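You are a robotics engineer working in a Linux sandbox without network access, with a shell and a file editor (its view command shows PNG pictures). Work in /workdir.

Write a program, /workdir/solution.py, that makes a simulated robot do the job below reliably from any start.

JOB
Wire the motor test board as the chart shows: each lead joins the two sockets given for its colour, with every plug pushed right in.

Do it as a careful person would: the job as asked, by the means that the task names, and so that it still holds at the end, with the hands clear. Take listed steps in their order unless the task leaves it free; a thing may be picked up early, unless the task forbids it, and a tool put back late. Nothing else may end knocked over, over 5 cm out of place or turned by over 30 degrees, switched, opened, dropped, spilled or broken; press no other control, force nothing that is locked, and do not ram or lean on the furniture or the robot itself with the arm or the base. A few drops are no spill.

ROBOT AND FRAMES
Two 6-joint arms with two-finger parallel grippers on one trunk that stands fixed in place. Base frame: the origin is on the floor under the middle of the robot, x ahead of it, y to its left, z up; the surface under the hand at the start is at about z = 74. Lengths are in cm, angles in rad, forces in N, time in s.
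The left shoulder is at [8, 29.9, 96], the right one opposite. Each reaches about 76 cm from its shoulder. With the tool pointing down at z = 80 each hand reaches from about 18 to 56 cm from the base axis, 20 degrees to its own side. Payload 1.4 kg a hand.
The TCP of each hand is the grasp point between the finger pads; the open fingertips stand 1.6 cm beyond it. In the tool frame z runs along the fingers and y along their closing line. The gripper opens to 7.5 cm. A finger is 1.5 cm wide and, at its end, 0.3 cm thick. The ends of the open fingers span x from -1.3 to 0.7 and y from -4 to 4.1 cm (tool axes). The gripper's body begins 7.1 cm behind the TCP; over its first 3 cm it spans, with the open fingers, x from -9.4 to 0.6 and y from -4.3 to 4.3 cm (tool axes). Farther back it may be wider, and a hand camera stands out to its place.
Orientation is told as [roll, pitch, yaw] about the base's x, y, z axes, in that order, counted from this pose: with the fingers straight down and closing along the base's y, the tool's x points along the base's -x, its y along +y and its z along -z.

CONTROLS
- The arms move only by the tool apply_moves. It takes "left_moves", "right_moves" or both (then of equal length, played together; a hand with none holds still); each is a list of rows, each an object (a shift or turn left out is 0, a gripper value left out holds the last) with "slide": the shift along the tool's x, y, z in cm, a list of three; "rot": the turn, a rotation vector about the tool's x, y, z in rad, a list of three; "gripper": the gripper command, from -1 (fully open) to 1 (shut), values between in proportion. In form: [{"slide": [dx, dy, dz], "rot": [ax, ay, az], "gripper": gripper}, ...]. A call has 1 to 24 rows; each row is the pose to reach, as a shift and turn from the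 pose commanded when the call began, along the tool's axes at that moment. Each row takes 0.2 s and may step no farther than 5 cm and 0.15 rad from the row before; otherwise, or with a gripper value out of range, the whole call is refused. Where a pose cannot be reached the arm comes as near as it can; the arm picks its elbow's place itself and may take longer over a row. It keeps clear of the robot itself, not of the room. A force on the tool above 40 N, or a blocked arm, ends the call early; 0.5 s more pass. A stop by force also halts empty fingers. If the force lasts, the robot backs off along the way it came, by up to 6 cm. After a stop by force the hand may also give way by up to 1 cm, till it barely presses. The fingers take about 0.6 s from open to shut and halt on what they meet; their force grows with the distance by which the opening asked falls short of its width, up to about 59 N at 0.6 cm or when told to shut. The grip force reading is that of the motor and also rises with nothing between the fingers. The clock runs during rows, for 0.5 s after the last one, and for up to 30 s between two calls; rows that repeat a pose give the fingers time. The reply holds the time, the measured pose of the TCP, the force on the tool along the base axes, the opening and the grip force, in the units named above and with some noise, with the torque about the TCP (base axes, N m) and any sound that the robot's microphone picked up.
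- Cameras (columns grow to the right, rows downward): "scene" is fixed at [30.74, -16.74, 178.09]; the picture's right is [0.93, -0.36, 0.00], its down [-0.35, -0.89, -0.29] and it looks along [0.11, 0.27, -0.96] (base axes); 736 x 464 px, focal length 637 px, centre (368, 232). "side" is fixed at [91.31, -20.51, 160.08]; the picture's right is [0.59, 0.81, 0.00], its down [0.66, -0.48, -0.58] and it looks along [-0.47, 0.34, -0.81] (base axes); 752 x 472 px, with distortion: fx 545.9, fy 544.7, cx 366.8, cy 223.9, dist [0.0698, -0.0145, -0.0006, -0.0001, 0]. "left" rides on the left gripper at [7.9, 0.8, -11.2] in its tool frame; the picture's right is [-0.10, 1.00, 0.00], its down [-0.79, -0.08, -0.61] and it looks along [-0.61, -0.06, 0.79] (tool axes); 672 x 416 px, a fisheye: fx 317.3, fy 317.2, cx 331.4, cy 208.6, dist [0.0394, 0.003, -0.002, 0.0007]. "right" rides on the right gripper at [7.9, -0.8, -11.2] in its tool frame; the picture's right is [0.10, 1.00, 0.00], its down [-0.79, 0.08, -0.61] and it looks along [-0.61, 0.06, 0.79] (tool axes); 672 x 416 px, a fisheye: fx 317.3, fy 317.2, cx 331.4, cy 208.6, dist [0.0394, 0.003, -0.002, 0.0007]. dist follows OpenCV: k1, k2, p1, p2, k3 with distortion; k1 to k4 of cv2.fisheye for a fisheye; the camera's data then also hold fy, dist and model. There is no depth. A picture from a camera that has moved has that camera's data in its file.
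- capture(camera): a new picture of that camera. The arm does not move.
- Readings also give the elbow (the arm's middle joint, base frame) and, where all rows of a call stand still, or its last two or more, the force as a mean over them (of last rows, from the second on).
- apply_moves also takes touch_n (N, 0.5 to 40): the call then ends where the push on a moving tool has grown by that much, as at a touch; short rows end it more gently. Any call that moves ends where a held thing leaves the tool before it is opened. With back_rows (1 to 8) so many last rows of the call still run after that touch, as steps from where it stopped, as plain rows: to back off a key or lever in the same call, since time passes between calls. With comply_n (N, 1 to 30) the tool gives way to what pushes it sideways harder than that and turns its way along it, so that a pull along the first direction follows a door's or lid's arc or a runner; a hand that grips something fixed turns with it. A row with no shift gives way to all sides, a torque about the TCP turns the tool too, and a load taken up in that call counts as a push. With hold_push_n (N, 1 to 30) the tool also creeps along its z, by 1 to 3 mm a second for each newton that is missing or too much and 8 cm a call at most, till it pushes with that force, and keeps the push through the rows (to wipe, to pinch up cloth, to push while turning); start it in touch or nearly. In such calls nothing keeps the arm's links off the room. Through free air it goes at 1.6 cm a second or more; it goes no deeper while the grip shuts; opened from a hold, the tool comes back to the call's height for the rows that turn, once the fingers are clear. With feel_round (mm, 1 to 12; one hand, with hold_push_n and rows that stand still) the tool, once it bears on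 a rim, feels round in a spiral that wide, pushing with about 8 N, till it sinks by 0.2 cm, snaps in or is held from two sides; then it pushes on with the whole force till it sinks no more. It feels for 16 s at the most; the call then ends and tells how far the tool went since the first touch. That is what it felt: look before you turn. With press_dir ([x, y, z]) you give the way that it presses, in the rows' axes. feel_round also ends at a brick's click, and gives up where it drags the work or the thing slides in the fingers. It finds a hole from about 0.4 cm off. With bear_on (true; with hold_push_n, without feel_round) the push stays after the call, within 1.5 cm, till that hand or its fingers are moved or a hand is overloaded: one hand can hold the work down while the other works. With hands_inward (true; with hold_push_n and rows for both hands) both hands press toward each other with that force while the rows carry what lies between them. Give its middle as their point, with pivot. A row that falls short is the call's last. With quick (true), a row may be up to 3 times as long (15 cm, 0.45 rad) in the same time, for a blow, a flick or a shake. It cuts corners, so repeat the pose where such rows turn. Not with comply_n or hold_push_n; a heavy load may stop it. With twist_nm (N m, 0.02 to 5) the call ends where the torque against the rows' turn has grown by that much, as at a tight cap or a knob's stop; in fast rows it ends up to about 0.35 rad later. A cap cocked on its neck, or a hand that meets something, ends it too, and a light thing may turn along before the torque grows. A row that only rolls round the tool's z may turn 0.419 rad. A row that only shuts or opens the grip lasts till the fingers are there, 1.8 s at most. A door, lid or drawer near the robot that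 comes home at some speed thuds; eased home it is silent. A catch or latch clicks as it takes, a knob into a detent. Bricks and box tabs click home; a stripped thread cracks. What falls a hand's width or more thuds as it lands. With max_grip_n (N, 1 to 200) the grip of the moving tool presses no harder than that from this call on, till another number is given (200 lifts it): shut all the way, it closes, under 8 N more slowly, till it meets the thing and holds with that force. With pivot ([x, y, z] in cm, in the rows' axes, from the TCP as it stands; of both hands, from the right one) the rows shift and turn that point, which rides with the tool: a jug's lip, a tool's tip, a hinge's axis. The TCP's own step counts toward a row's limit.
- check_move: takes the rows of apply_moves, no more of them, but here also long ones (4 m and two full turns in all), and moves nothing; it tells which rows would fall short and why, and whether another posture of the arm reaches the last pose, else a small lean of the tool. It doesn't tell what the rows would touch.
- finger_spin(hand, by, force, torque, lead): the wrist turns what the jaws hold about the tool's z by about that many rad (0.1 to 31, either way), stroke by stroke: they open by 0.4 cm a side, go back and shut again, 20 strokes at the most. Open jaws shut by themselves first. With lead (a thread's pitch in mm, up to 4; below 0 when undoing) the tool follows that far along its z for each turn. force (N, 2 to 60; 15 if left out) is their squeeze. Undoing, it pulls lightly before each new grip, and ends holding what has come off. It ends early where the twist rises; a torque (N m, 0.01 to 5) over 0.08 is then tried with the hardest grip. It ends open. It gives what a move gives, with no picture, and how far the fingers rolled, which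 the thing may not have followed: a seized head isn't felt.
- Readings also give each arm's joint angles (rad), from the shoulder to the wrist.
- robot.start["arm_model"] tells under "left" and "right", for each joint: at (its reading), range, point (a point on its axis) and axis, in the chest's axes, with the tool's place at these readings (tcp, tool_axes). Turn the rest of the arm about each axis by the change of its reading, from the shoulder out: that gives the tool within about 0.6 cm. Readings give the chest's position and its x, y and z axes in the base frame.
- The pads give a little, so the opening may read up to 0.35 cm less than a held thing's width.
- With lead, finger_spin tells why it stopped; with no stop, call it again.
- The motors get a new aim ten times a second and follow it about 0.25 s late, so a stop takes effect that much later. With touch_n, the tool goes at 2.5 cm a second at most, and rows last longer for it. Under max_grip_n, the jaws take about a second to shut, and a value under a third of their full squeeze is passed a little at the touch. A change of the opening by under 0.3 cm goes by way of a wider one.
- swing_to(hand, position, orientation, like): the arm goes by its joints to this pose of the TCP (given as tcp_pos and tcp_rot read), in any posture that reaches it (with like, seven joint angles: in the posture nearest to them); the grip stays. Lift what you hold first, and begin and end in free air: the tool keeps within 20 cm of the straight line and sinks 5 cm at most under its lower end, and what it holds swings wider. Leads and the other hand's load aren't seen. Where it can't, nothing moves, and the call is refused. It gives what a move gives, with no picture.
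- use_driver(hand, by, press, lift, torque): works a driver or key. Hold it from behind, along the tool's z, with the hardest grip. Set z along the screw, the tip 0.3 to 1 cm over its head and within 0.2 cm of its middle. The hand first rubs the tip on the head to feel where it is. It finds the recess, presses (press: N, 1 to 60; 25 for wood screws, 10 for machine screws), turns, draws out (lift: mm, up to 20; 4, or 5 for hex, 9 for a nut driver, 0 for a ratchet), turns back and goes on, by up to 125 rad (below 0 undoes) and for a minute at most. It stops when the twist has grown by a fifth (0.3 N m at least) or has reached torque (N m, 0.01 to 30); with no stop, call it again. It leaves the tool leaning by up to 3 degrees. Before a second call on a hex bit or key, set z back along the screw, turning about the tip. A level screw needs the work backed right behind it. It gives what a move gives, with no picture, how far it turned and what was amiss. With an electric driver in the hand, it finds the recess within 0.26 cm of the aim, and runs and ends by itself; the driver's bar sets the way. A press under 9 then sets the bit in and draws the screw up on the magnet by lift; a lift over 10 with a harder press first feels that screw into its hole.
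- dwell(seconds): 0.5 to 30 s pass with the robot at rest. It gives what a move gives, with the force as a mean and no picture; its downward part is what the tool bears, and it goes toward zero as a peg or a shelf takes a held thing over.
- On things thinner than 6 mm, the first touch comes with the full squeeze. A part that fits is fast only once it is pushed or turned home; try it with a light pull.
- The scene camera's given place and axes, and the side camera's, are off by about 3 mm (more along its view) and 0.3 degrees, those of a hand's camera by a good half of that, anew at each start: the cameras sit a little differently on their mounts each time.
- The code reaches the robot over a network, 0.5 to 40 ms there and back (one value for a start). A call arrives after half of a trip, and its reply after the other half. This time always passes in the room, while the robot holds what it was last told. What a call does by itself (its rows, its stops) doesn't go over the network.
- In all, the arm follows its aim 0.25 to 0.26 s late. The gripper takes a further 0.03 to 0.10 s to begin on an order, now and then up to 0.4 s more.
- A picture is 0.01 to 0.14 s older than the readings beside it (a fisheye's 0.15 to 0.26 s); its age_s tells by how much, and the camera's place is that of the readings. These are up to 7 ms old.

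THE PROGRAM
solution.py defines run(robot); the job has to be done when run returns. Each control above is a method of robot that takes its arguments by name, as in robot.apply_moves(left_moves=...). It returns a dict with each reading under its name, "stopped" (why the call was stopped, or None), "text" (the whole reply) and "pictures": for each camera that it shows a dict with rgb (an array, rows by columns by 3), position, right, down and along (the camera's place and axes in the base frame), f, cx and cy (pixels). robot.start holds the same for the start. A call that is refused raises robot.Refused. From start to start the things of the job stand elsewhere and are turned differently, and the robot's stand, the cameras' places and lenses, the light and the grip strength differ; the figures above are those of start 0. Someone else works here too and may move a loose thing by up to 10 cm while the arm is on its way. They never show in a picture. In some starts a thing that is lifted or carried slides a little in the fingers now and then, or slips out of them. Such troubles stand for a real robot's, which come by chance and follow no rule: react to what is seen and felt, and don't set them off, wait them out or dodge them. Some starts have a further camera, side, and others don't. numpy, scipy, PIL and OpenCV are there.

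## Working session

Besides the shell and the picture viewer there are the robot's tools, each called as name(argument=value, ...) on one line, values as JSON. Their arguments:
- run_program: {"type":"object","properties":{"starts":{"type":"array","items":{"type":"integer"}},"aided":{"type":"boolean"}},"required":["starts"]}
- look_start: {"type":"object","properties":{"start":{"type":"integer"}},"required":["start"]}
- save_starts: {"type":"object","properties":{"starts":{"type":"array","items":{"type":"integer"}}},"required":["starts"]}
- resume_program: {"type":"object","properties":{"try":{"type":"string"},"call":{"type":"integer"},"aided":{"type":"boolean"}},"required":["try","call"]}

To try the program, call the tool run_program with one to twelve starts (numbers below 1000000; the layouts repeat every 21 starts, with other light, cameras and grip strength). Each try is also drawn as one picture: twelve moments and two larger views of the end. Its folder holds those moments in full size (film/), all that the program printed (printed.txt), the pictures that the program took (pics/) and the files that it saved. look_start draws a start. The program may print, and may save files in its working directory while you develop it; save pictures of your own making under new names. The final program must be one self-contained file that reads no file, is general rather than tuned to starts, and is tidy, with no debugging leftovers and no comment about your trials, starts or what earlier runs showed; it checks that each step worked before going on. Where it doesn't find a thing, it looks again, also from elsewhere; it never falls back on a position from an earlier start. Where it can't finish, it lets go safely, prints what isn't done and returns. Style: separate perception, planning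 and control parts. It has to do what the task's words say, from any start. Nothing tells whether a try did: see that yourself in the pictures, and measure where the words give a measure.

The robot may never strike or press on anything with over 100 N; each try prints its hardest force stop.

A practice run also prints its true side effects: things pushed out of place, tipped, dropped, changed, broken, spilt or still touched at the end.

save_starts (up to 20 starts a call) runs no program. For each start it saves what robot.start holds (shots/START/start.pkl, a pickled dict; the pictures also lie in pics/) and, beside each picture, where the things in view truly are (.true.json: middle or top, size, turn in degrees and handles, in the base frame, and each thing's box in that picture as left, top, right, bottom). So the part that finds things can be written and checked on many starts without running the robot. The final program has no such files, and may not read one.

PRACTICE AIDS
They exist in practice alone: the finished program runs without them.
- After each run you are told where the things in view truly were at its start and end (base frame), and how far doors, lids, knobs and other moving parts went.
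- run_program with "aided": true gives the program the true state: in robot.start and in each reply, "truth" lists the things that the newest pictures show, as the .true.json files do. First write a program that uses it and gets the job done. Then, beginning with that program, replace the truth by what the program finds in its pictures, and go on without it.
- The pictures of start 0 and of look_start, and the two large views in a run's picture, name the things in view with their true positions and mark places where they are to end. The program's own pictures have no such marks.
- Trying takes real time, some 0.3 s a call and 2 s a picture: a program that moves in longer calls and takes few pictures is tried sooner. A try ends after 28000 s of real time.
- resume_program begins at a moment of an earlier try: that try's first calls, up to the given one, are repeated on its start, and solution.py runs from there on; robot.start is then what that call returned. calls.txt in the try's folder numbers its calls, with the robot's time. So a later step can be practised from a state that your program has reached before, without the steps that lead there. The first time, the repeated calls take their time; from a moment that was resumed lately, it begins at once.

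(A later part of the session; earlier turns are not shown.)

```bash
cd /workdir; cat src/40_planning.py
```

```text
# ----------------------------------------------------------------------------------------------
# Planning: poses
# ----------------------------------------------------------------------------------------------

LEAN = 30 * DEG  # of the hand along a lying plug
GRIP_BACK, GRIP_RISE = 0.75, 1.1  # of the TCP, from the middle of the plug
OPENING = 2.5
LOOK_RISES = (4.5, 14.0)  # of the hand over its grasp, for a last look
STATION = np.array([-7.0, 0, 4.0])  # of the pin's tip from its socket, while the plug is measured
STATION_SPAN = 12.0  # farther to the side, a camera next to the plug sees too little of the board
HAND_GAP = 3.5
MISS_COST = 20.0  # in the units of a grasp's awkwardness


@dataclass(frozen=True)
class Grasp:
    """The hand leans back over the cable, with its camera on the side of the pin. It may be swung
    off the plug's line, heeled over to one side, opened less, or kept high enough to pass over
    another cable. A plug that is only moved may also be taken the other way round."""
    lean: float = LEAN
    swing: float = 0.0
    heel: float = 0.0
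    narrow: bool = False
    high: bool = False
    backward: bool = False

    @property
    def can_plug_in(self):
        return self.lean > 0.8 * LEAN and not self.backward

    @property
    def opening(self):
        return OPENING - 0.5 * self.narrow + 0.7 * abs(self.swing)

    @property
    def awkwardness(self):
        return ((self.swing / 0.4) ** 2 + (self.heel / 0.25) ** 2 + abs(self.lean - LEAN) / 0.15
                + 0.6 * self.narrow + (1.0 + 12 * abs(self.heel)) * self.high + 0.5 * self.backward)

    def pose(self, plug):
        way = -plug.axis if self.backward else plug.axis
        axis = turn(self.swing * UP) @ way
        up = turn(self.heel * axis) @ unit(UP - axis * axis[2])
        R = tool_axes(axis * np.sin(self.lean) - up * np.cos(self.lean), axis)
        pose = Pose(plug.centre - GRIP_BACK * self.lean / LEAN * way + GRIP_RISE * up, R)
        tips = pose.out([finger_points(self.opening, side)[:4] for side in (1, -1)])
        lowest = max(plug.centre[2] - BODY_WIDTH / 2 + 0.1, BENCH_Z + 0.5 * self.high)
        return pose.shifted(max(0.0, lowest - tips[..., 2].min()) * UP)

    def crowding(self, pose, balls):
        """How far any of these balls comes too near the space over which the fingers close."""
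        x, y, z = pose.into(balls[:, :3]).T
        low, high, thick = (np.interp(z, FINGER_CUTS[::-1, 0], FINGER_CUTS[::-1, k]) for k in (1, 2, 3))
        outside = np.c_[z - FINGER_CUTS[0, 0], 0.75 * (low - x), x - high, np.abs(y) - self.opening / 2 - thick]
        return (balls[:, 3] + 0.12 - norm(np.maximum(outside, 0))).max(initial=0.0)


GRASPS = sorted((Grasp(lean * DEG, swing * DEG, heel * DEG, *flags) for lean, swing, heel, *flags in itertools.product(
    (30, 26, 10), (0, 10, -10, 20, -20, 30, -30), (0, 8, -8, 16, -16, 24, -24), *[(False, True)] * 3)),
    key=lambda grasp: grasp.awkwardness)


def well_held(colour):
    """A plug as the plainest grasp holds it, in the tool frame."""
    plug = Plug(colour, LYING_Z * UP, AHEAD)
    return plug.seen_from(Grasp().pose(plug))


def holding_pose(held, tip, yaw, dip=np.pi / 2):
    """The tool's pose in which the held plug has its tip at a point and dips under the level by this
    much, while the hand's camera faces this way."""
    axis = -heading(yaw) * np.cos(dip) - UP * np.sin(dip)
    R = tool_axes(axis, heading(yaw + np.pi / 2)) @ tool_axes(held.axis, LEFT).T
    return Pose(tip - R @ held.tip, R)


def look_pose(eye, target, above, aside=0.0):
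    """The tool's pose with its camera at a point, seeing the target this far above the middle of its
    picture, and turned this far to the left of it."""
    sight = unit(target - eye)
    ahead = turn(aside * UP) @ unit(sight * (1, 1, 0))
    lean = CAMERA_DIP + above - np.arcsin(-sight[2])
    R = tool_axes(ahead * np.sin(lean) - UP * np.cos(lean), -ahead * np.cos(lean) - UP * np.sin(lean))
    return Pose(eye - R @ CAMERA_IN_TOOL, R)


def cable_needed(a, b):
    """About how much cable it takes to join two plugs without a sharp bend."""
    return norm((a.tail - 2.0 * a.axis) - (b.tail - 2.0 * b.axis)) + 4.0


@dataclass
class Step:
    """Which hand takes which plug next: both of a lead, to wire it; or one, to move it to a place."""
    picks: dict
    place: Plug = None


@dataclass
class Approach:
    """How a plug is brought to a socket: the way its hand faces, and the stops of both hands while it
    is measured and while it is put in."""
    yaw: float
    measuring: dict
    plugging: dict


@dataclass
class Stop:
    """A true pose of a tool, and the joints' readings there."""
    pose: Pose
    q: np.ndarray

    def towards(self, other, part):
        return Stop(self.pose.moved(part * self.pose.twist_to(other.pose)), self.q + part * (other.q - self.q))


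def paced(ways, stride, swing=0.125):
    """Ways of equal length in steps of at most a stride, a swing and a joint's pace; gentle at the
    ends."""
    def effort(a, b):
        twist = a.pose.twist_to(b.pose)
        return max(norm(twist[:3]) / stride, norm(twist[3:]) / swing, np.abs(a.q - b.q).max() / 0.2, 1e-6)
    total = np.r_[0, np.cumsum(np.max([list(map(effort, way, way[1:])) for way in ways.values()], axis=0))]
    steps = np.r_[0.5, np.ones(int(total[-1])), 0.5]
    marks = np.interp(np.cumsum(steps)[:-1] / steps.sum() * total[-1], total, np.arange(len(total)))
    return {hand: [way[int(at)].towards(way[int(at) + 1], at % 1) for at in marks] + way[-1:]
            for hand, way in ways.items()}


# ----------------------------------------------------------------------------------------------
# Planning: room, routes and the order of the work
# ----------------------------------------------------------------------------------------------

class Planner:
    """Knows the board and what stands in it, and plans for both arms."""

    def __init__(self, arms, board):
        self.arms, self.board = arms, board
        self.seated = {}  # the colour in each filled socket
        self.leads = {}  # those last seen on the bench, by colour
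        self.misses = []  # a hand and a lying plug, for each time that it failed to take that

    @property
    def yaw(self):
        return turn_of(self.board.R)[2]

    def socket(self, index):
        return self.board.out(SOCKETS[index])

    def standing(self, colour, index):
        """A plug as it stands in a socket."""
        return Plug(colour, self.socket(index) + BODY_LENGTH / 2 * UP, -UP)

    def room(self, pose, opening, held=None):
        """The least distance of a hand and its plug from the board, the plugs in it and the bench."""
        points = pose.out(np.vstack([hand_points(opening)] + ([held.tip] if held else [])))
        solids = BOARD_SOLIDS + tuple((SOCKETS[i] - (0.8, 0.8, 0), SOCKETS[i] + (0.8, 0.8, 5)) for i in self.seated)
        low, high = np.array(solids).transpose(1, 0, 2)
        fingertips = norm(points - pose.p) < 4.5
        return min(box_distance(self.board.into(points)[:, None], low, high).min(),
                   (points[:, 2] - BENCH_Z + 2.0 * fingertips).min())

    def stop(self, hand, pose, margin=0.05, opening=OPENING):
        """The stop at a pose, or None if that is out of reach."""
        arm = self.arms[hand]
        q = arm.chain.posture(pose, 0.0)
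        if q is None:
            return None
        q, miss = arm.chain.inverse(arm.as_read(pose, q), q, margin)
        return Stop(pose, q) if miss < 0.05 and arm.chain.from_body(q, opening) > 0.5 else None

    def here(self, hand):
        return Stop(self.arms[hand].pose, self.arms[hand].q)

    def apart(self, stops):
        """The gap between the two arms."""
        (a, ra), (b, rb) = (self.arms[hand].chain.skeleton(stops[hand].q) for hand in HANDS)
        return (norm(a[:, None] - b) - ra[:, None] - rb).min()

    def clear_of(self, hand, stop, others, gap=HAND_GAP):
        return all(self.apart({hand: stop, OTHER[hand]: other}) > gap for other in others if other)

    def plugs_at(self, stops):
        """The plugs that the hands hold at these stops, then those in the sockets."""
        return ([arm.held.carried_by(stops[hand].pose) for hand, arm in self.arms.items() if arm.held]
                + [self.standing(colour, index) for index, colour in self.seated.items()])

    def cable_used(self, stops):
        """The most cable that a held plug needs to the other end of its lead, where that is fast."""
        plugs = self.plugs_at(stops)
        return max((cable_needed(a, b) for a in plugs[:len(plugs) - len(self.seated)] for b in plugs
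                    if a is not b and a.colour == b.colour), default=0.0)

    def route(self, hand, goal, bulge):
        """Stops on a way that keeps clear of the board and the robot. The TCP goes straight, or over a hump, while
        the tool turns as the joints would; the way may bulge to the hand's own side."""
        arm, start, best = self.arms[hand], self.here(hand), None
        opening = min(arm.opening, OPENING + 0.5)

        def room(stop):
            return self.room(stop.pose, opening, arm.held)
        need = min(2.0, room(start), room(goal)) - 0.2
        s = np.linspace(0, 1, 25)
        joints = start.q + s[:, None] * (goal.q - start.q)
        first, last = (turn_of(stop.pose.R @ arm.chain.forward(stop.q).R.T) for stop in (start, goal))
        turns = [turn(first + t * (last - first)) @ arm.chain.forward(q).R for t, q in zip(s, joints)]
        for hump in (0, 3 * UP, 3 * UP + 3 * AHEAD, 6 * UP - 2 * AHEAD, 6 * UP + 6 * AHEAD, 10 * UP - 4 * AHEAD,
                     12 * UP + 4 * AHEAD):
            line = (start.pose.p + s[:, None] * (goal.pose.p - start.pose.p)
                    + np.sin(np.pi * s)[:, None] * (hump + bulge * SIDE[hand] * LEFT))
            stops = []
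            for p, R, q in zip(line, turns, joints):
                q, miss = arm.chain.inverse(arm.as_read(Pose(p, R), q), q, 0.04)
                stops.append(Stop(Pose(p, R) if miss < 0.05 else arm.as_true(arm.chain.forward(q), q), q))
            stops[0], stops[-1] = start, goal
            least = min(*map(room, stops), *(need + 2 * (arm.chain.from_body(stop.q, opening) - 0.2)
                                             for stop in stops[2:-2]))
            if best is None or least > best[0]:
                best = least, stops
            if least >= need:
                break
        return best[1]

    def journey(self, goals, stride):
        """For each hand, a stop a row to its goal. They go round or wait for each other, to keep the
        arms apart and the cable slack. None if that can't be had."""
        starts = {hand: self.here(hand) for hand in HANDS}
        ends = (starts, {**starts, **goals})
        gap = min(HAND_GAP, *map(self.apart, ends)) - 1.0
        cable = max(CABLE_LENGTH - 1.0, *map(self.cable_used, ends)) + 0.5
        for bulge in (0, 2.5, 5, 8):
            routes = {hand: self.route(hand, goals[hand], bulge) if hand in goals else [starts[hand]] * 25
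                      for hand in HANDS}
            for wait, late in ((0, None), *itertools.product((5, 12, 24), HANDS)):
                ways = {hand: route[:1] * wait + route if hand == late else route + route[-1:] * wait
                        for hand, route in routes.items()}
                moments = (dict(zip(ways, stops)) for stops in zip(*ways.values()))
                if all(self.apart(stops) >= gap and self.cable_used(stops) <= cable for stops in moments):
                    return paced({hand: ways[hand] for hand in goals}, stride)
        return None

    def survey(self, hand, lean=0.0, out=0.0):
        """High over the leads, looking at them and at the board; farther back as the hand leans."""
        for back, height in itertools.product((29, 27, 25, 22, 19), (33, 30, 27)):
            eye = self.board.out((-back, SIDE[hand] * (15 + out), height))
            stop = self.stop(hand, look_pose(eye, eye + self.board.R @ (1, 0, -1), 45 * DEG - CAMERA_DIP + lean))
            if stop:
                return stop
        return self.aside(hand)

    def before_chart(self, hand, aside, height):
        """Over the board, with the chart's diagram in clear view."""
        eyes = self.board.out([(-back, SIDE[hand] * aside, height) for back in (10, 14, 18)])
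        poses = (look_pose(eye, self.board.out(ChartEye.MIDDLE), 19 * DEG) for eye in eyes)
        return next(filter(None, (self.stop(hand, pose) for pose in poses)), None)

    def aside(self, hand):
        return self.stop(hand, Pose((33, SIDE[hand] * 40, 97), TOOL_DOWN))

    def watch(self, hand, target, holder, distances):
        """From beside a held plug, clear of the stops of the arm that holds it."""
        for distance, rise, swing in itertools.product(distances, (28, 20, 36), (0, 10, 20, 30)):
            way = turn(SIDE[hand] * swing * DEG * UP) @ self.board.R @ (SIDE[hand] * LEFT)
            eye = target + distance * (way * np.cos(rise * DEG) + UP * np.sin(rise * DEG))
            stop = self.stop(hand, look_pose(eye, target, 10 * DEG, -SIDE[hand] * 18 * DEG))
            if (stop and self.room(stop.pose, OPENING, self.arms[hand].held) > 2.0 and self.clear_of(hand, stop, holder)
                    and all(self.cable_used({hand: stop, OTHER[hand]: other}) < CABLE_LENGTH - 2 for other in holder)):
                return stop
        return None

    def approach(self, hand, held, index):
        """The approach to a socket, or None. The other hand stands off after the measuring, so that the
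        cable spans a wide arch and not a loop that may fall over a hand."""
        other, socket = OTHER[hand], self.socket(index)
        station = self.board.out(np.clip(SOCKETS[index], -STATION_SPAN, STATION_SPAN) + STATION)
        front = socket + self.board.R @ (STATION + 2 * AHEAD)
        for yaw in self.yaw - SIDE[hand] * np.array([0, 10, -10, 20, 30, 40]) * DEG:
            shown, before = (self.stop(hand, holding_pose(held, tip, yaw)) for tip in (station, front))
            home = self.stop(hand, holding_pose(held, socket - PIN_LENGTH * UP, yaw), 0.2)
            if shown and before and home and self.room(home.pose, OPENING) > 0:
                near = self.watch(other, station, [shown], (26, 28, 30, 33))
                far = self.watch(other, front - 3 * AHEAD, [before, home], (35, 32, 29))
                if near and far:
                    return Approach(yaw, {hand: shown, other: near}, {hand: before, other: far})
        return None

    def others(self, colour):
        """Balls that fill the other leads on the bench."""
        return np.vstack([np.zeros((0, 4))] + [lead.balls() for name, lead in self.leads.items() if name != colour])

    def elbow_room(self, plug):
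        """How far a lying plug is from the other leads."""
        balls = self.others(plug.colour)
        return (norm(balls[:, :3] - plug.centre) - balls[:, 3]).min(initial=np.inf)

    def grasp(self, hand, plug, place=None, most=np.inf):
        """The best grasp that has room and is in reach, and what speaks against it; or None. It has to
        serve for setting the plug down at the place, or without one for putting it in."""
        balls, best, least, in_reach = self.others(plug.colour), None, most, {}
        for grasp in itertools.takewhile(lambda grasp: grasp.awkwardness < least, GRASPS):
            key = (grasp.lean, grasp.swing, grasp.heel, grasp.backward)
            if not (place or grasp.can_plug_in) or not in_reach.get(key, True):
                continue
            poses = [grasp.pose(where) for where in (plug, place) if where]
            room = min(self.room(pose, grasp.opening) for pose in poses)
            cost = grasp.awkwardness + 5 * max(0, 0.6 - room) + 8 * grasp.crowding(poses[0], balls)
            if room > -0.1 and cost < least:
                if key not in in_reach:
                    in_reach[key] = all(self.stop(hand, pose.shifted(rise * UP), opening=grasp.opening)
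                                        for pose in poses for rise in (0, LOOK_RISES[0]))
                if in_reach[key]:
                    best, least = grasp, cost
        return best, least if best else np.inf

    def missed(self, hand, plug):
        """What speaks against a hand's trying again for a plug that lies as it did when the hand failed."""
        return MISS_COST * sum((by, other.colour) == (hand, plug.colour) and norm(other.centre - plug.centre) < 2.5
                               for by, other in self.misses)

    def lanes(self, hand, colour):
        """Places for a plug on a hand's side of the bench, pointing outward; the freest first."""
        places = (Plug(colour, self.board.out((-back, SIDE[hand] * 18, BODY_WIDTH / 2 - PANEL_HEIGHT)),
                       self.board.R @ (SIDE[hand] * LEFT)) for back in (18, 15, 21, 12))
        return sorted(places, key=lambda place: -min(self.elbow_room(place), 2.5))

    def dragging(self, hand, other):
        """A place for a plug from which its cable draws the other one away from the robot."""
        lane = max(self.lanes(hand, other.colour), key=lambda place: min(place.centre[0], other.centre[0] + 12))
        axis = unit((lane.centre - other.centre) * (1, 1, 0))
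        places = (Plug(other.colour, other.centre + (CABLE_LENGTH + more) * axis, axis) for more in (17, 14, 11, 8))
        return next((place for place in places if abs(self.board.into(place.centre)[1]) < 26), lane)

    def moves(self, lead, covered, costs):
        """Plugs of a lead, places for them and what speaks against these. One that is woven in with
        others has an end lifted over them. One that lies free is laid straight, its worse end first, or
        dragged by the other end if that can't be taken."""
        for end, plug in enumerate(lead.plugs):
            if covered:
                place = lead.uncrossed(end, self.leads.values())
                if place:
                    yield plug, place, 0.5 * norm(place.centre - plug.centre)
                continue
            side = HANDS[end] if len(lead.plugs) == 2 else HANDS[int(self.board.into(plug.centre)[1] > 0)]
            place = next(place for place in self.lanes(side, plug.colour) if norm(place.centre - plug.centre) > 2.5)
            if costs[end] < max(costs) >= 2 * MISS_COST:
                place = self.dragging(side, lead.plugs[1 - end])
            for swing in (0, 1, -1, 2, -2):
                yield (plug, Plug(plug.colour, place.centre, turn(swing * 45 * DEG * UP) @ place.axis),
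                       3 * abs(swing) + 10 * (costs[end] < max(costs)))

    def next_step(self, setbacks):
        """Wire a lead that lies free, the nearer to the board the better. Where there is none, or it has
        been missed again and again as it lies, move a plug. None if nothing can be done."""
        best, least, moves = None, np.inf, []
        for colour, lead in self.leads.items():
            covered = any(lead.lies_under(other) for other in self.leads.values() if other is not lead)
            late = 3.0 * setbacks[colour] - 0.5 * self.board.into(lead.line)[:, 0].mean()
            picks, costs = dict(zip(HANDS, lead.plugs)), [np.inf]
            if len(picks) == 2:
                costs = [self.grasp(*pick)[1] + self.missed(*pick) for pick in picks.items()]
            cost = late + 45 * covered + sum(costs)
            if cost < least:
                best, least = Step(picks), cost
            moves += [(late + 25 + cost + self.missed(hand, plug), hand, plug, place)
                      for plug, place, cost in self.moves(lead, covered, costs)
                      for hand in sorted(HANDS, key=lambda hand: -SIDE[hand] * place.centre[1])]
        for cost, hand, plug, place in sorted(moves, key=lambda move: move[0]):
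            grasp, against = self.grasp(hand, plug, place, min(least - cost, 12))
            if grasp:
                best, least = Step({hand: plug}, place), cost + against
        return best

    def laying(self, hand, height):
        """With the held plug's tip this high over the bench before the board, pointing outward."""
        held = self.arms[hand].held
        for place, swing, dip in itertools.product(self.lanes(hand, held.colour), (90, 75, 105), (30, 45)):
            yaw = self.yaw - SIDE[hand] * swing * DEG
            pose = holding_pose(held, np.r_[place.tip[:2], BENCH_Z + height], yaw, dip * DEG)
            stop = self.stop(hand, pose)
            if stop and self.room(pose, OPENING, held) > 0.2 and self.stop(hand, pose.shifted((0.6 - height) * UP)):
                return stop
        return None

    def make_way(self, hand, others):
        """A stop clear of these stops of the other arm. A hand with a plug tips outward with it."""
        arm = self.arms[hand]
        if arm.held:
            plug = arm.held.carried_by(arm.pose)
            yaw = np.arctan2(-arm.pose.R[0, 1], arm.pose.R[1, 1])
            options = (self.stop(hand, holding_pose(
                arm.held, np.r_[plug.tip[:2], BENCH_Z + 2.5] + inward * dip * heading(yaw) - back * AHEAD, yaw, dip))
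                for inward, dip, back in itertools.product((2.5, -6), np.array([35, 50, 65]) * DEG, (0, 3, -3, -6)))
        else:
            options = (self.survey(hand, out=out) for out in (0, 8, 16, 24))
        if self.clear_of(hand, self.here(hand), others, 5.0 if arm.held and plug.axis[2] > -0.3 else HAND_GAP):
            return self.here(hand)
        return next((stop for stop in options if stop and self.room(stop.pose, OPENING, arm.held) > 1.0
                     and self.clear_of(hand, stop, others)), None)
```

```bash
cd /workdir; cat src/50_control.py; cat src/24_leads.py
```

```text
# ----------------------------------------------------------------------------------------------
# Control
# ----------------------------------------------------------------------------------------------

MAX_ROWS = 24


class Trouble(Exception):
    """A step didn't work; the message says what was seen or felt."""


class Arm:
    """The state of one arm: what it reads, what it was told, where it truly is and what it holds."""

    def __init__(self, hand, start):
        chest = Pose(start["chest position"], orthonormal(np.array(start["chest axes"]).T))
        self.hand = hand
        self.chain = Chain(start["arm_model"][hand], chest)
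        self.calibration = Calibration(self.chain)
        self.update(start)
        self.command = self.read
        self.mount = self.read.inv() * View(start["pictures"][hand]).pose
        self.held = None  # a plug, in the tool frame

    def update(self, reply):
        def reading(name):
            return np.array(reply[f"{self.hand}_{name}"], float)
        self.read = Pose(reading("tcp_pos"),
                         Rotation.from_euler("xyz", reading("tcp_rot")).as_matrix() @ TOOL_DOWN)
        self.joint_angles = reading("joint angles")
        self.q = self.joint_angles[JOINTS]
        self.opening = float(reading("opening"))
        self.force = reading("mean force" if f"{self.hand}_mean force" in reply else "force")
        self.torque = reading("wrist_torque")

    @property
    def pose(self):
        return self.as_true(self.read, self.q)

    def as_true(self, read, q):
        return read.moved(self.calibration.twist(q))

    def as_read(self, pose, q):
        return pose.moved(-self.calibration.twist(q))

    def felt_at(self, point):
        """The force on a point under the TCP. The torque tells its sideways part a second time."""
        x, y, z = self.read.R @ point / 100
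        down = self.force[2]
        return (self.force + ((self.torque[1] + x * down) / z, (y * down - self.torque[0]) / z, down)) / 2

    def pose_bearing(self, point):
        """The tool's true pose while a force on a point of it bends the wrist."""
        J = self.chain.jacobian(self.q, point)
        return self.pose.moved(self.chain.jacobian(self.q) @ (UNREAD_GIVE * (self.felt_at(point) @ J[:3]) / 100))

    def pressing_on(self, point, twist, force):
        """The command under which a point of the tool goes on by a twist and pushes harder by a force."""
        J = self.chain.jacobian(self.q, point)
        q, _ = self.chain.inverse(self.command, self.q)
        step = np.linalg.solve(J, twist) + JOINT_GIVE * (force @ J[:3]) / 100
        return self.command.moved(self.chain.forward(q).twist_to(self.chain.forward(q + step)))


def steps_between(a, b, stride, swing=0.13):
    """Poses from a (left out) to b that lie no more than a stride and a swing apart."""
    twist = a.twist_to(b)
    n = int(max(norm(twist[:3]) / stride, norm(twist[3:]) / swing)) + 1
    return [a.moved(twist * (i + 1) / n) for i in range(n)]


class Rig:
    """Both arms and the cameras."""

    def __init__(self, robot):
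        self.robot = robot
        self.arms = {hand: Arm(hand, robot.start) for hand in HANDS}

    def _note(self, reply):
        for arm in self.arms.values():
            arm.update(reply)

    def play(self, tracks, grips=None, rest=0):
        """Command the hands through poses, a row each; returns what was heard on the way."""
        grips, heard = grips or {}, ""
        tracks = {hand: list(tracks.get(hand, [])) or [self.arms[hand].command]
                  for hand in HANDS if hand in tracks or hand in grips}
        for hand, track in tracks.items():
            track[:1] = steps_between(self.arms[hand].command, track[0], 4.0, 0.14)
        length = max(map(len, tracks.values())) + rest
        for first in range(0, length, MAX_ROWS):
            rows = range(first, min(first + MAX_ROWS, length))
            parts = {hand: [track[min(i, len(track) - 1)] for i in rows] for hand, track in tracks.items()}
            try:
                reply = self.robot.apply_moves(**{f"{hand}_moves": self._rows(hand, part, grips.get(hand))
                                                  for hand, part in parts.items()})
            except self.robot.Refused as refusal:
                raise Trouble(f"a move was refused ({refusal})") from refusal
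            heard += str(reply.get("heard", ""))
            self._note(reply)
            for hand, part in parts.items():
                self.arms[hand].command = part[-1]
            if reply["stopped"] or "out of reach" in reply["text"]:
                lacks = [self.arms[hand].read.twist_to(self.arms[hand].command) for hand in parts]
                for hand in parts:
                    self.anchor(hand)
                if reply["stopped"] or any(norm(lack[:3]) > 1.2 or norm(lack[3:]) > 0.1 for lack in lacks):
                    raise Trouble(f"a move ended early ({reply['stopped'] or 'a pose was out of reach'})")
        return heard

    def _rows(self, hand, poses, opening):
        origin, rows = self.arms[hand].command.inv(), []
        for pose in poses:
            step = origin * pose
            rows.append({"slide": step.p.tolist(), "rot": turn_of(step.R).tolist()})
            if opening is not None:
                rows[-1]["gripper"] = float(np.clip(1 - 2 * opening / FULL_OPENING, -1, 1))
        return rows

    def follow(self, ways, grips=None, rest=2):
        """Go through stops, a row each."""
        self.play({hand: [self.arms[hand].as_read(stop.pose, stop.q) for stop in way]
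                   for hand, way in ways.items()}, grips, rest)

    def anchor(self, hand):
        """Rows count from a command that isn't told; a swing to where the hand is makes it known."""
        arm = self.arms[hand]
        arm.command = arm.read
        try:
            self._note(self.robot.swing_to(
                hand=hand, position=arm.read.p.tolist(), like=arm.joint_angles.tolist(),
                orientation=Rotation.from_matrix(arm.read.R @ TOOL_DOWN).as_euler("xyz").tolist()))
        except self.robot.Refused:
            self._note(self.robot.dwell(seconds=0.5))

    def nudge(self, hand, goal, stride=1.5, rest=1, opening=None):
        """A short straight move by as much as the tool truly lacks to the goal."""
        arm = self.arms[hand]
        command = arm.command.moved(arm.read.twist_to(arm.as_read(goal, arm.q)))
        self.play({hand: steps_between(arm.command, command, stride)}, {hand: opening}, rest)

    def shift(self, hand, by, stride=1.5, rest=1):
        command = self.arms[hand].command
        self.play({hand: steps_between(command, command.shifted(by), stride)}, rest=rest)

    def aim(self, hand, point, target, within, tries=5):
        """Shift the tool till a point of it is at the target; the joints stick, so it takes tries."""
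        arm = self.arms[hand]
        for _ in range(tries):
            lack = target - arm.pose.out(point)
            if norm(lack * (1, 1, 0.5)) < within:
                break
            self.shift(hand, lack * (1.0 if norm(lack) > 0.4 else 0.8))

    def push(self, hand, point, twist, force):
        """Let a point of the tool go on by a twist and push harder by a force."""
        arm = self.arms[hand]
        return self.play({hand: steps_between(arm.command, arm.pressing_on(point, twist, force), 0.7)}, rest=2)

    def drive(self, hand, point, axes, rise, harder):
        """One step up or down of a point that runs in a guide: the tool is turned back to these axes
        and gives way to the side load."""
        arm = self.arms[hand]
        twist = np.r_[rise * UP, 0.5 * turn_of(axes @ arm.pose_bearing(point).R.T)]
        return self.push(hand, point, twist,
                         0.7 * np.clip(arm.felt_at(point), -4, 4) * (1, 1, 0) + np.sign(rise) * harder * UP)

    def ease(self, hand, point):
        """Take the load off a point of the tool that is held fast."""
        arm = self.arms[hand]
        for share in (0.75, 0.7, 0.6):
            load = arm.felt_at(point) - UP
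            if norm(load) < 2.5:
                break
            self.push(hand, point, np.zeros(6), share * load)

    def wiggle(self, hand):
        """Move the tool round in a small level spiral, and back."""
        command, turns = self.arms[hand].command, np.arange(1, 22) / 7
        return self.play({hand: [command.shifted(0.25 * min(t / 2, 1) * heading(2 * np.pi * t)) for t in turns]
                          + [command]}, rest=2)

    def grip(self, hand, opening):
        self.play({}, {hand: opening}, rest=1)

    def picture(self, camera):
        """A new view; that of a hand is placed where the hand is thought to be, with both hands
        marked as being in the way."""
        view = View(self.robot.capture(camera=camera)["pictures"][camera])
        if camera in self.arms:
            arm = self.arms[camera]
            arm.read = view.pose * arm.mount.inv()
            view = view.at(arm.pose * arm.mount)
        return view

    def hide_hands(self, view, camera, margin=3):
        """The view with the hands marked as being in the way."""
        view = view.at(view.pose)
        view.hidden = np.zeros_like(view.hidden)
        for hand, arm in self.arms.items():
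            for piece in hand_pieces(arm.opening)[:-1 if hand == camera else None]:
                view.hide(arm.pose.out(piece), margin)
        return view


# ----------------------------------------------------------------------------------------------
# Perception: leads
# ----------------------------------------------------------------------------------------------

@dataclass
class Lead:
    """A lead on the bench: its plugs (the left one first), points along it from one to the other,
    and how clearly its colour shows at each of them. One plug may be all that was found of it."""
    plugs: list
    line: np.ndarray
    showing: np.ndarray

    def balls(self):
        """Centres and radii of balls that fill it."""
        along = np.r_[np.linspace(-1.0, 1.0, 5), -1.9, 1.9, 2.4, 2.9]
        ends = [np.c_[plug.centre + np.outer(along, plug.axis), np.where(np.abs(along) < 1.5, 0.62, 0.25)]
                for plug in self.plugs]
        return np.vstack(ends + [np.c_[self.line[:, :2], np.tile((BENCH_Z + 0.2, 0.2), (len(self.line), 1))]])

    def crossings(self, other):
        """The points at which the two cross, and for each whether this is the one whose colour breaks off."""
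        gaps, found = norm(self.line[:, None] - other.line), []
        runs, count = ndimage.label(gaps.min(1) < 0.6)
        for run, in ndimage.find_objects(runs, count):
            ends = self.line[[max(run.start - 1, 0), min(run.stop, len(self.line) - 1)]]
            nearest = np.clip(norm(ends[:, None] - other.line).argmin(1), 2, len(other.line) - 3)
            sides = cross(other.line[nearest + 2] - other.line[nearest - 2], ends - other.line[nearest])[:, 2]
            if sides.prod() < 0:
                found.append((self.line[run].mean(0),
                              self.showing[run].min() < other.showing[gaps[run].min(0) < 0.6].min()))
        return found

    def lies_under(self, other):
        return any(under for _, under in self.crossings(other))

    def uncrossed(self, end, leads):
        """The place of one plug at which its cable is off the lead that it crosses first; None if it
        passes under that."""
        plug = self.plugs[end]
        crossings = [(norm(point - plug.centre), point, under, other) for other in leads if other is not self
                     for point, under in self.crossings(other)]
        reach, point, under, other = min(crossings, key=lambda crossing: crossing[0])
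        if under:
            return None
        beside = other.line[(np.abs(norm(other.line - point) - reach) + 0.5 * norm(other.line - plug.centre)).argmin()]
        way = unit(beside - point)
        over = cross(UP, way) * np.sign(cross(plug.centre - point, way)[2])
        axis = unit(reach * way + 3.0 * over)
        return Plug(plug.colour, point + reach * axis + BODY_WIDTH / 2 * UP, axis)


class LeadEye:
    """Finds leads on the bench: two plugs of a colour with the right length of cable between them."""

    LOW, HIGH = (-36, -46), (-3, 36)  # of the stretch of bench that is searched, in the board frame

    def __init__(self, board):
        self.plug_eye = PlugEye()
        self.frame = Pose(np.r_[board.p[:2], LYING_Z + 0.1], board.R)
        self.grid = level_grid(self.frame, self.LOW, self.HIGH) - CABLE_DROP * UP
        cells = np.arange(self.grid.size // 3).reshape(self.grid.shape[:2])
        links = [(cells[:-1], cells[1:]), (cells[:, :-1], cells[:, 1:]), (cells[:-1, :-1], cells[1:, 1:]),
                 (cells[:-1, 1:], cells[1:, :-1])]
        self.links = np.hstack([(a.ravel(), b.ravel()) for a, b in links])

    def _cell(self, point):
        return int(norm((self.grid - point)[..., :2]).argmin())

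    def find(self, evidences, colour):
        """The lead of this colour, or None."""
        plugs = self.plug_eye.search(evidences, colour, self.grid + CABLE_DROP * UP, 4)
        note_plugs("found", plugs)  #DEV
        shows = plan_of(evidences, "dark line" if colour == "black" else colour, self.grid)[..., 0] + 0.5
        bare = ramp(plan_of(evidences, "bare", self.grid)[..., 0].ravel() + 0.5, 0.7, 0.95)
        points, toll = self.grid.reshape(-1, 3), 1 + 8 * (1 - shows.ravel()) ** 2 + 30 * bare
        a, b = self.links
        graph = sparse.csr_matrix(((toll[a] + toll[b]) * norm(points[a] - points[b]), (a, b)), (len(toll),) * 2)
        tails, best, lead = [self._cell(plug.tail) for plug in plugs], 1.3, None
        for i, first in enumerate(plugs[:-1]):
            before = csgraph.dijkstra(graph, False, tails[i], return_predecessors=True)[1]
            for j, second in enumerate(plugs[i + 1:], i + 1):
                path = [tails[j]]
                while before[path[-1]] >= 0:
                    path.append(before[path[-1]])
                cable = ndimage.uniform_filter1d(points[path], 5, axis=0, mode="nearest")
                length = norm(np.diff(cable, axis=0)).sum()
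                score = (first.score + second.score + (shows.ravel() - 3 * bare)[path].mean()
                         - 0.15 * max(abs(length - CABLE_LENGTH) - 1.5, 0))
                if score > best:
                    best, lead = score, self._lead([second, first], cable, shows)
                    lead.dev = (score, length)  #DEV
        if not lead and plugs and plugs[0].score > 0.55:
            return self._lead(plugs[:1], np.zeros((0, 3)), shows)
        return lead

    def _lead(self, plugs, cable, shows):
        ends = [plug.centre + np.outer(np.arange(1.2, -2.3, -0.2), plug.axis) for plug in plugs]
        line = np.vstack([ends[0], cable] + [end[::-1] for end in ends[1:]]) * (1, 1, 0) + BENCH_Z * UP
        showing = ndimage.map_coordinates(shows, ((self.frame.into(line)[:, :2] - self.LOW) / PLAN_STEP).T, order=1)
        if plugs[0].colour == "black":  # it never shows well next to a colour; that colour has to tell
            showing[:] = 0.5
        return Lead(sorted(plugs, key=lambda plug: -self.frame.into(plug.centre)[1]), line, showing)

    def find_again(self, view, plug):
        """A lying plug in a view from close by: about where it was, else some way off; or None."""
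        evidence = Evidence(view, norm(plug.centre - view.pose.p))
        found = self._close_fit(evidence, plug)
        if not found:
            points = level_grid(Pose(np.r_[plug.centre[:2], LYING_Z], np.eye(3)), (-14, -14), (14, 14))
            guesses = self.plug_eye.search([evidence], plug.colour, points, 4)
            fits = [self._close_fit(evidence, guess) for guess in guesses]
            fits = [fit for fit in fits if fit and (fit.score > 0.42 or norm(fit.centre - plug.centre) < 2.2)]
            found = max(fits, key=lambda fit: fit.score - 0.01 * norm(fit.centre - plug.centre), default=None)
        return found

    def _close_fit(self, evidence, guess):
        if guess.colour == "black":  # its shadow is as dark as itself, but has no sharp edge
            view, tool = evidence.view.at(evidence.view.pose), Pose(guess.centre, tool_axes(-UP, guess.axis))
            coloured = ndimage.binary_opening(np.max([evidence.maps[colour] for colour in HUES], axis=0) > 0.5)
            view.hidden = view.hidden | ndimage.binary_dilation(coloured, iterations=4)
            plug = fit_outline([view], guess.seen_from(tool), tool, (0.5, 0.5, 0.08, 0.04, 0.11))
            plug.score *= not view.sample(plug.centre[None, None], coloured.astype(np.uint8)).any()
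        else:
            plug = self.plug_eye.refine([evidence], guess, 0.5, 0.08)
        note_plugs("close", [plug])  #DEV
        return plug if plug.score > 0.36 and norm(plug.centre - guess.centre) < 2.2 else None
```

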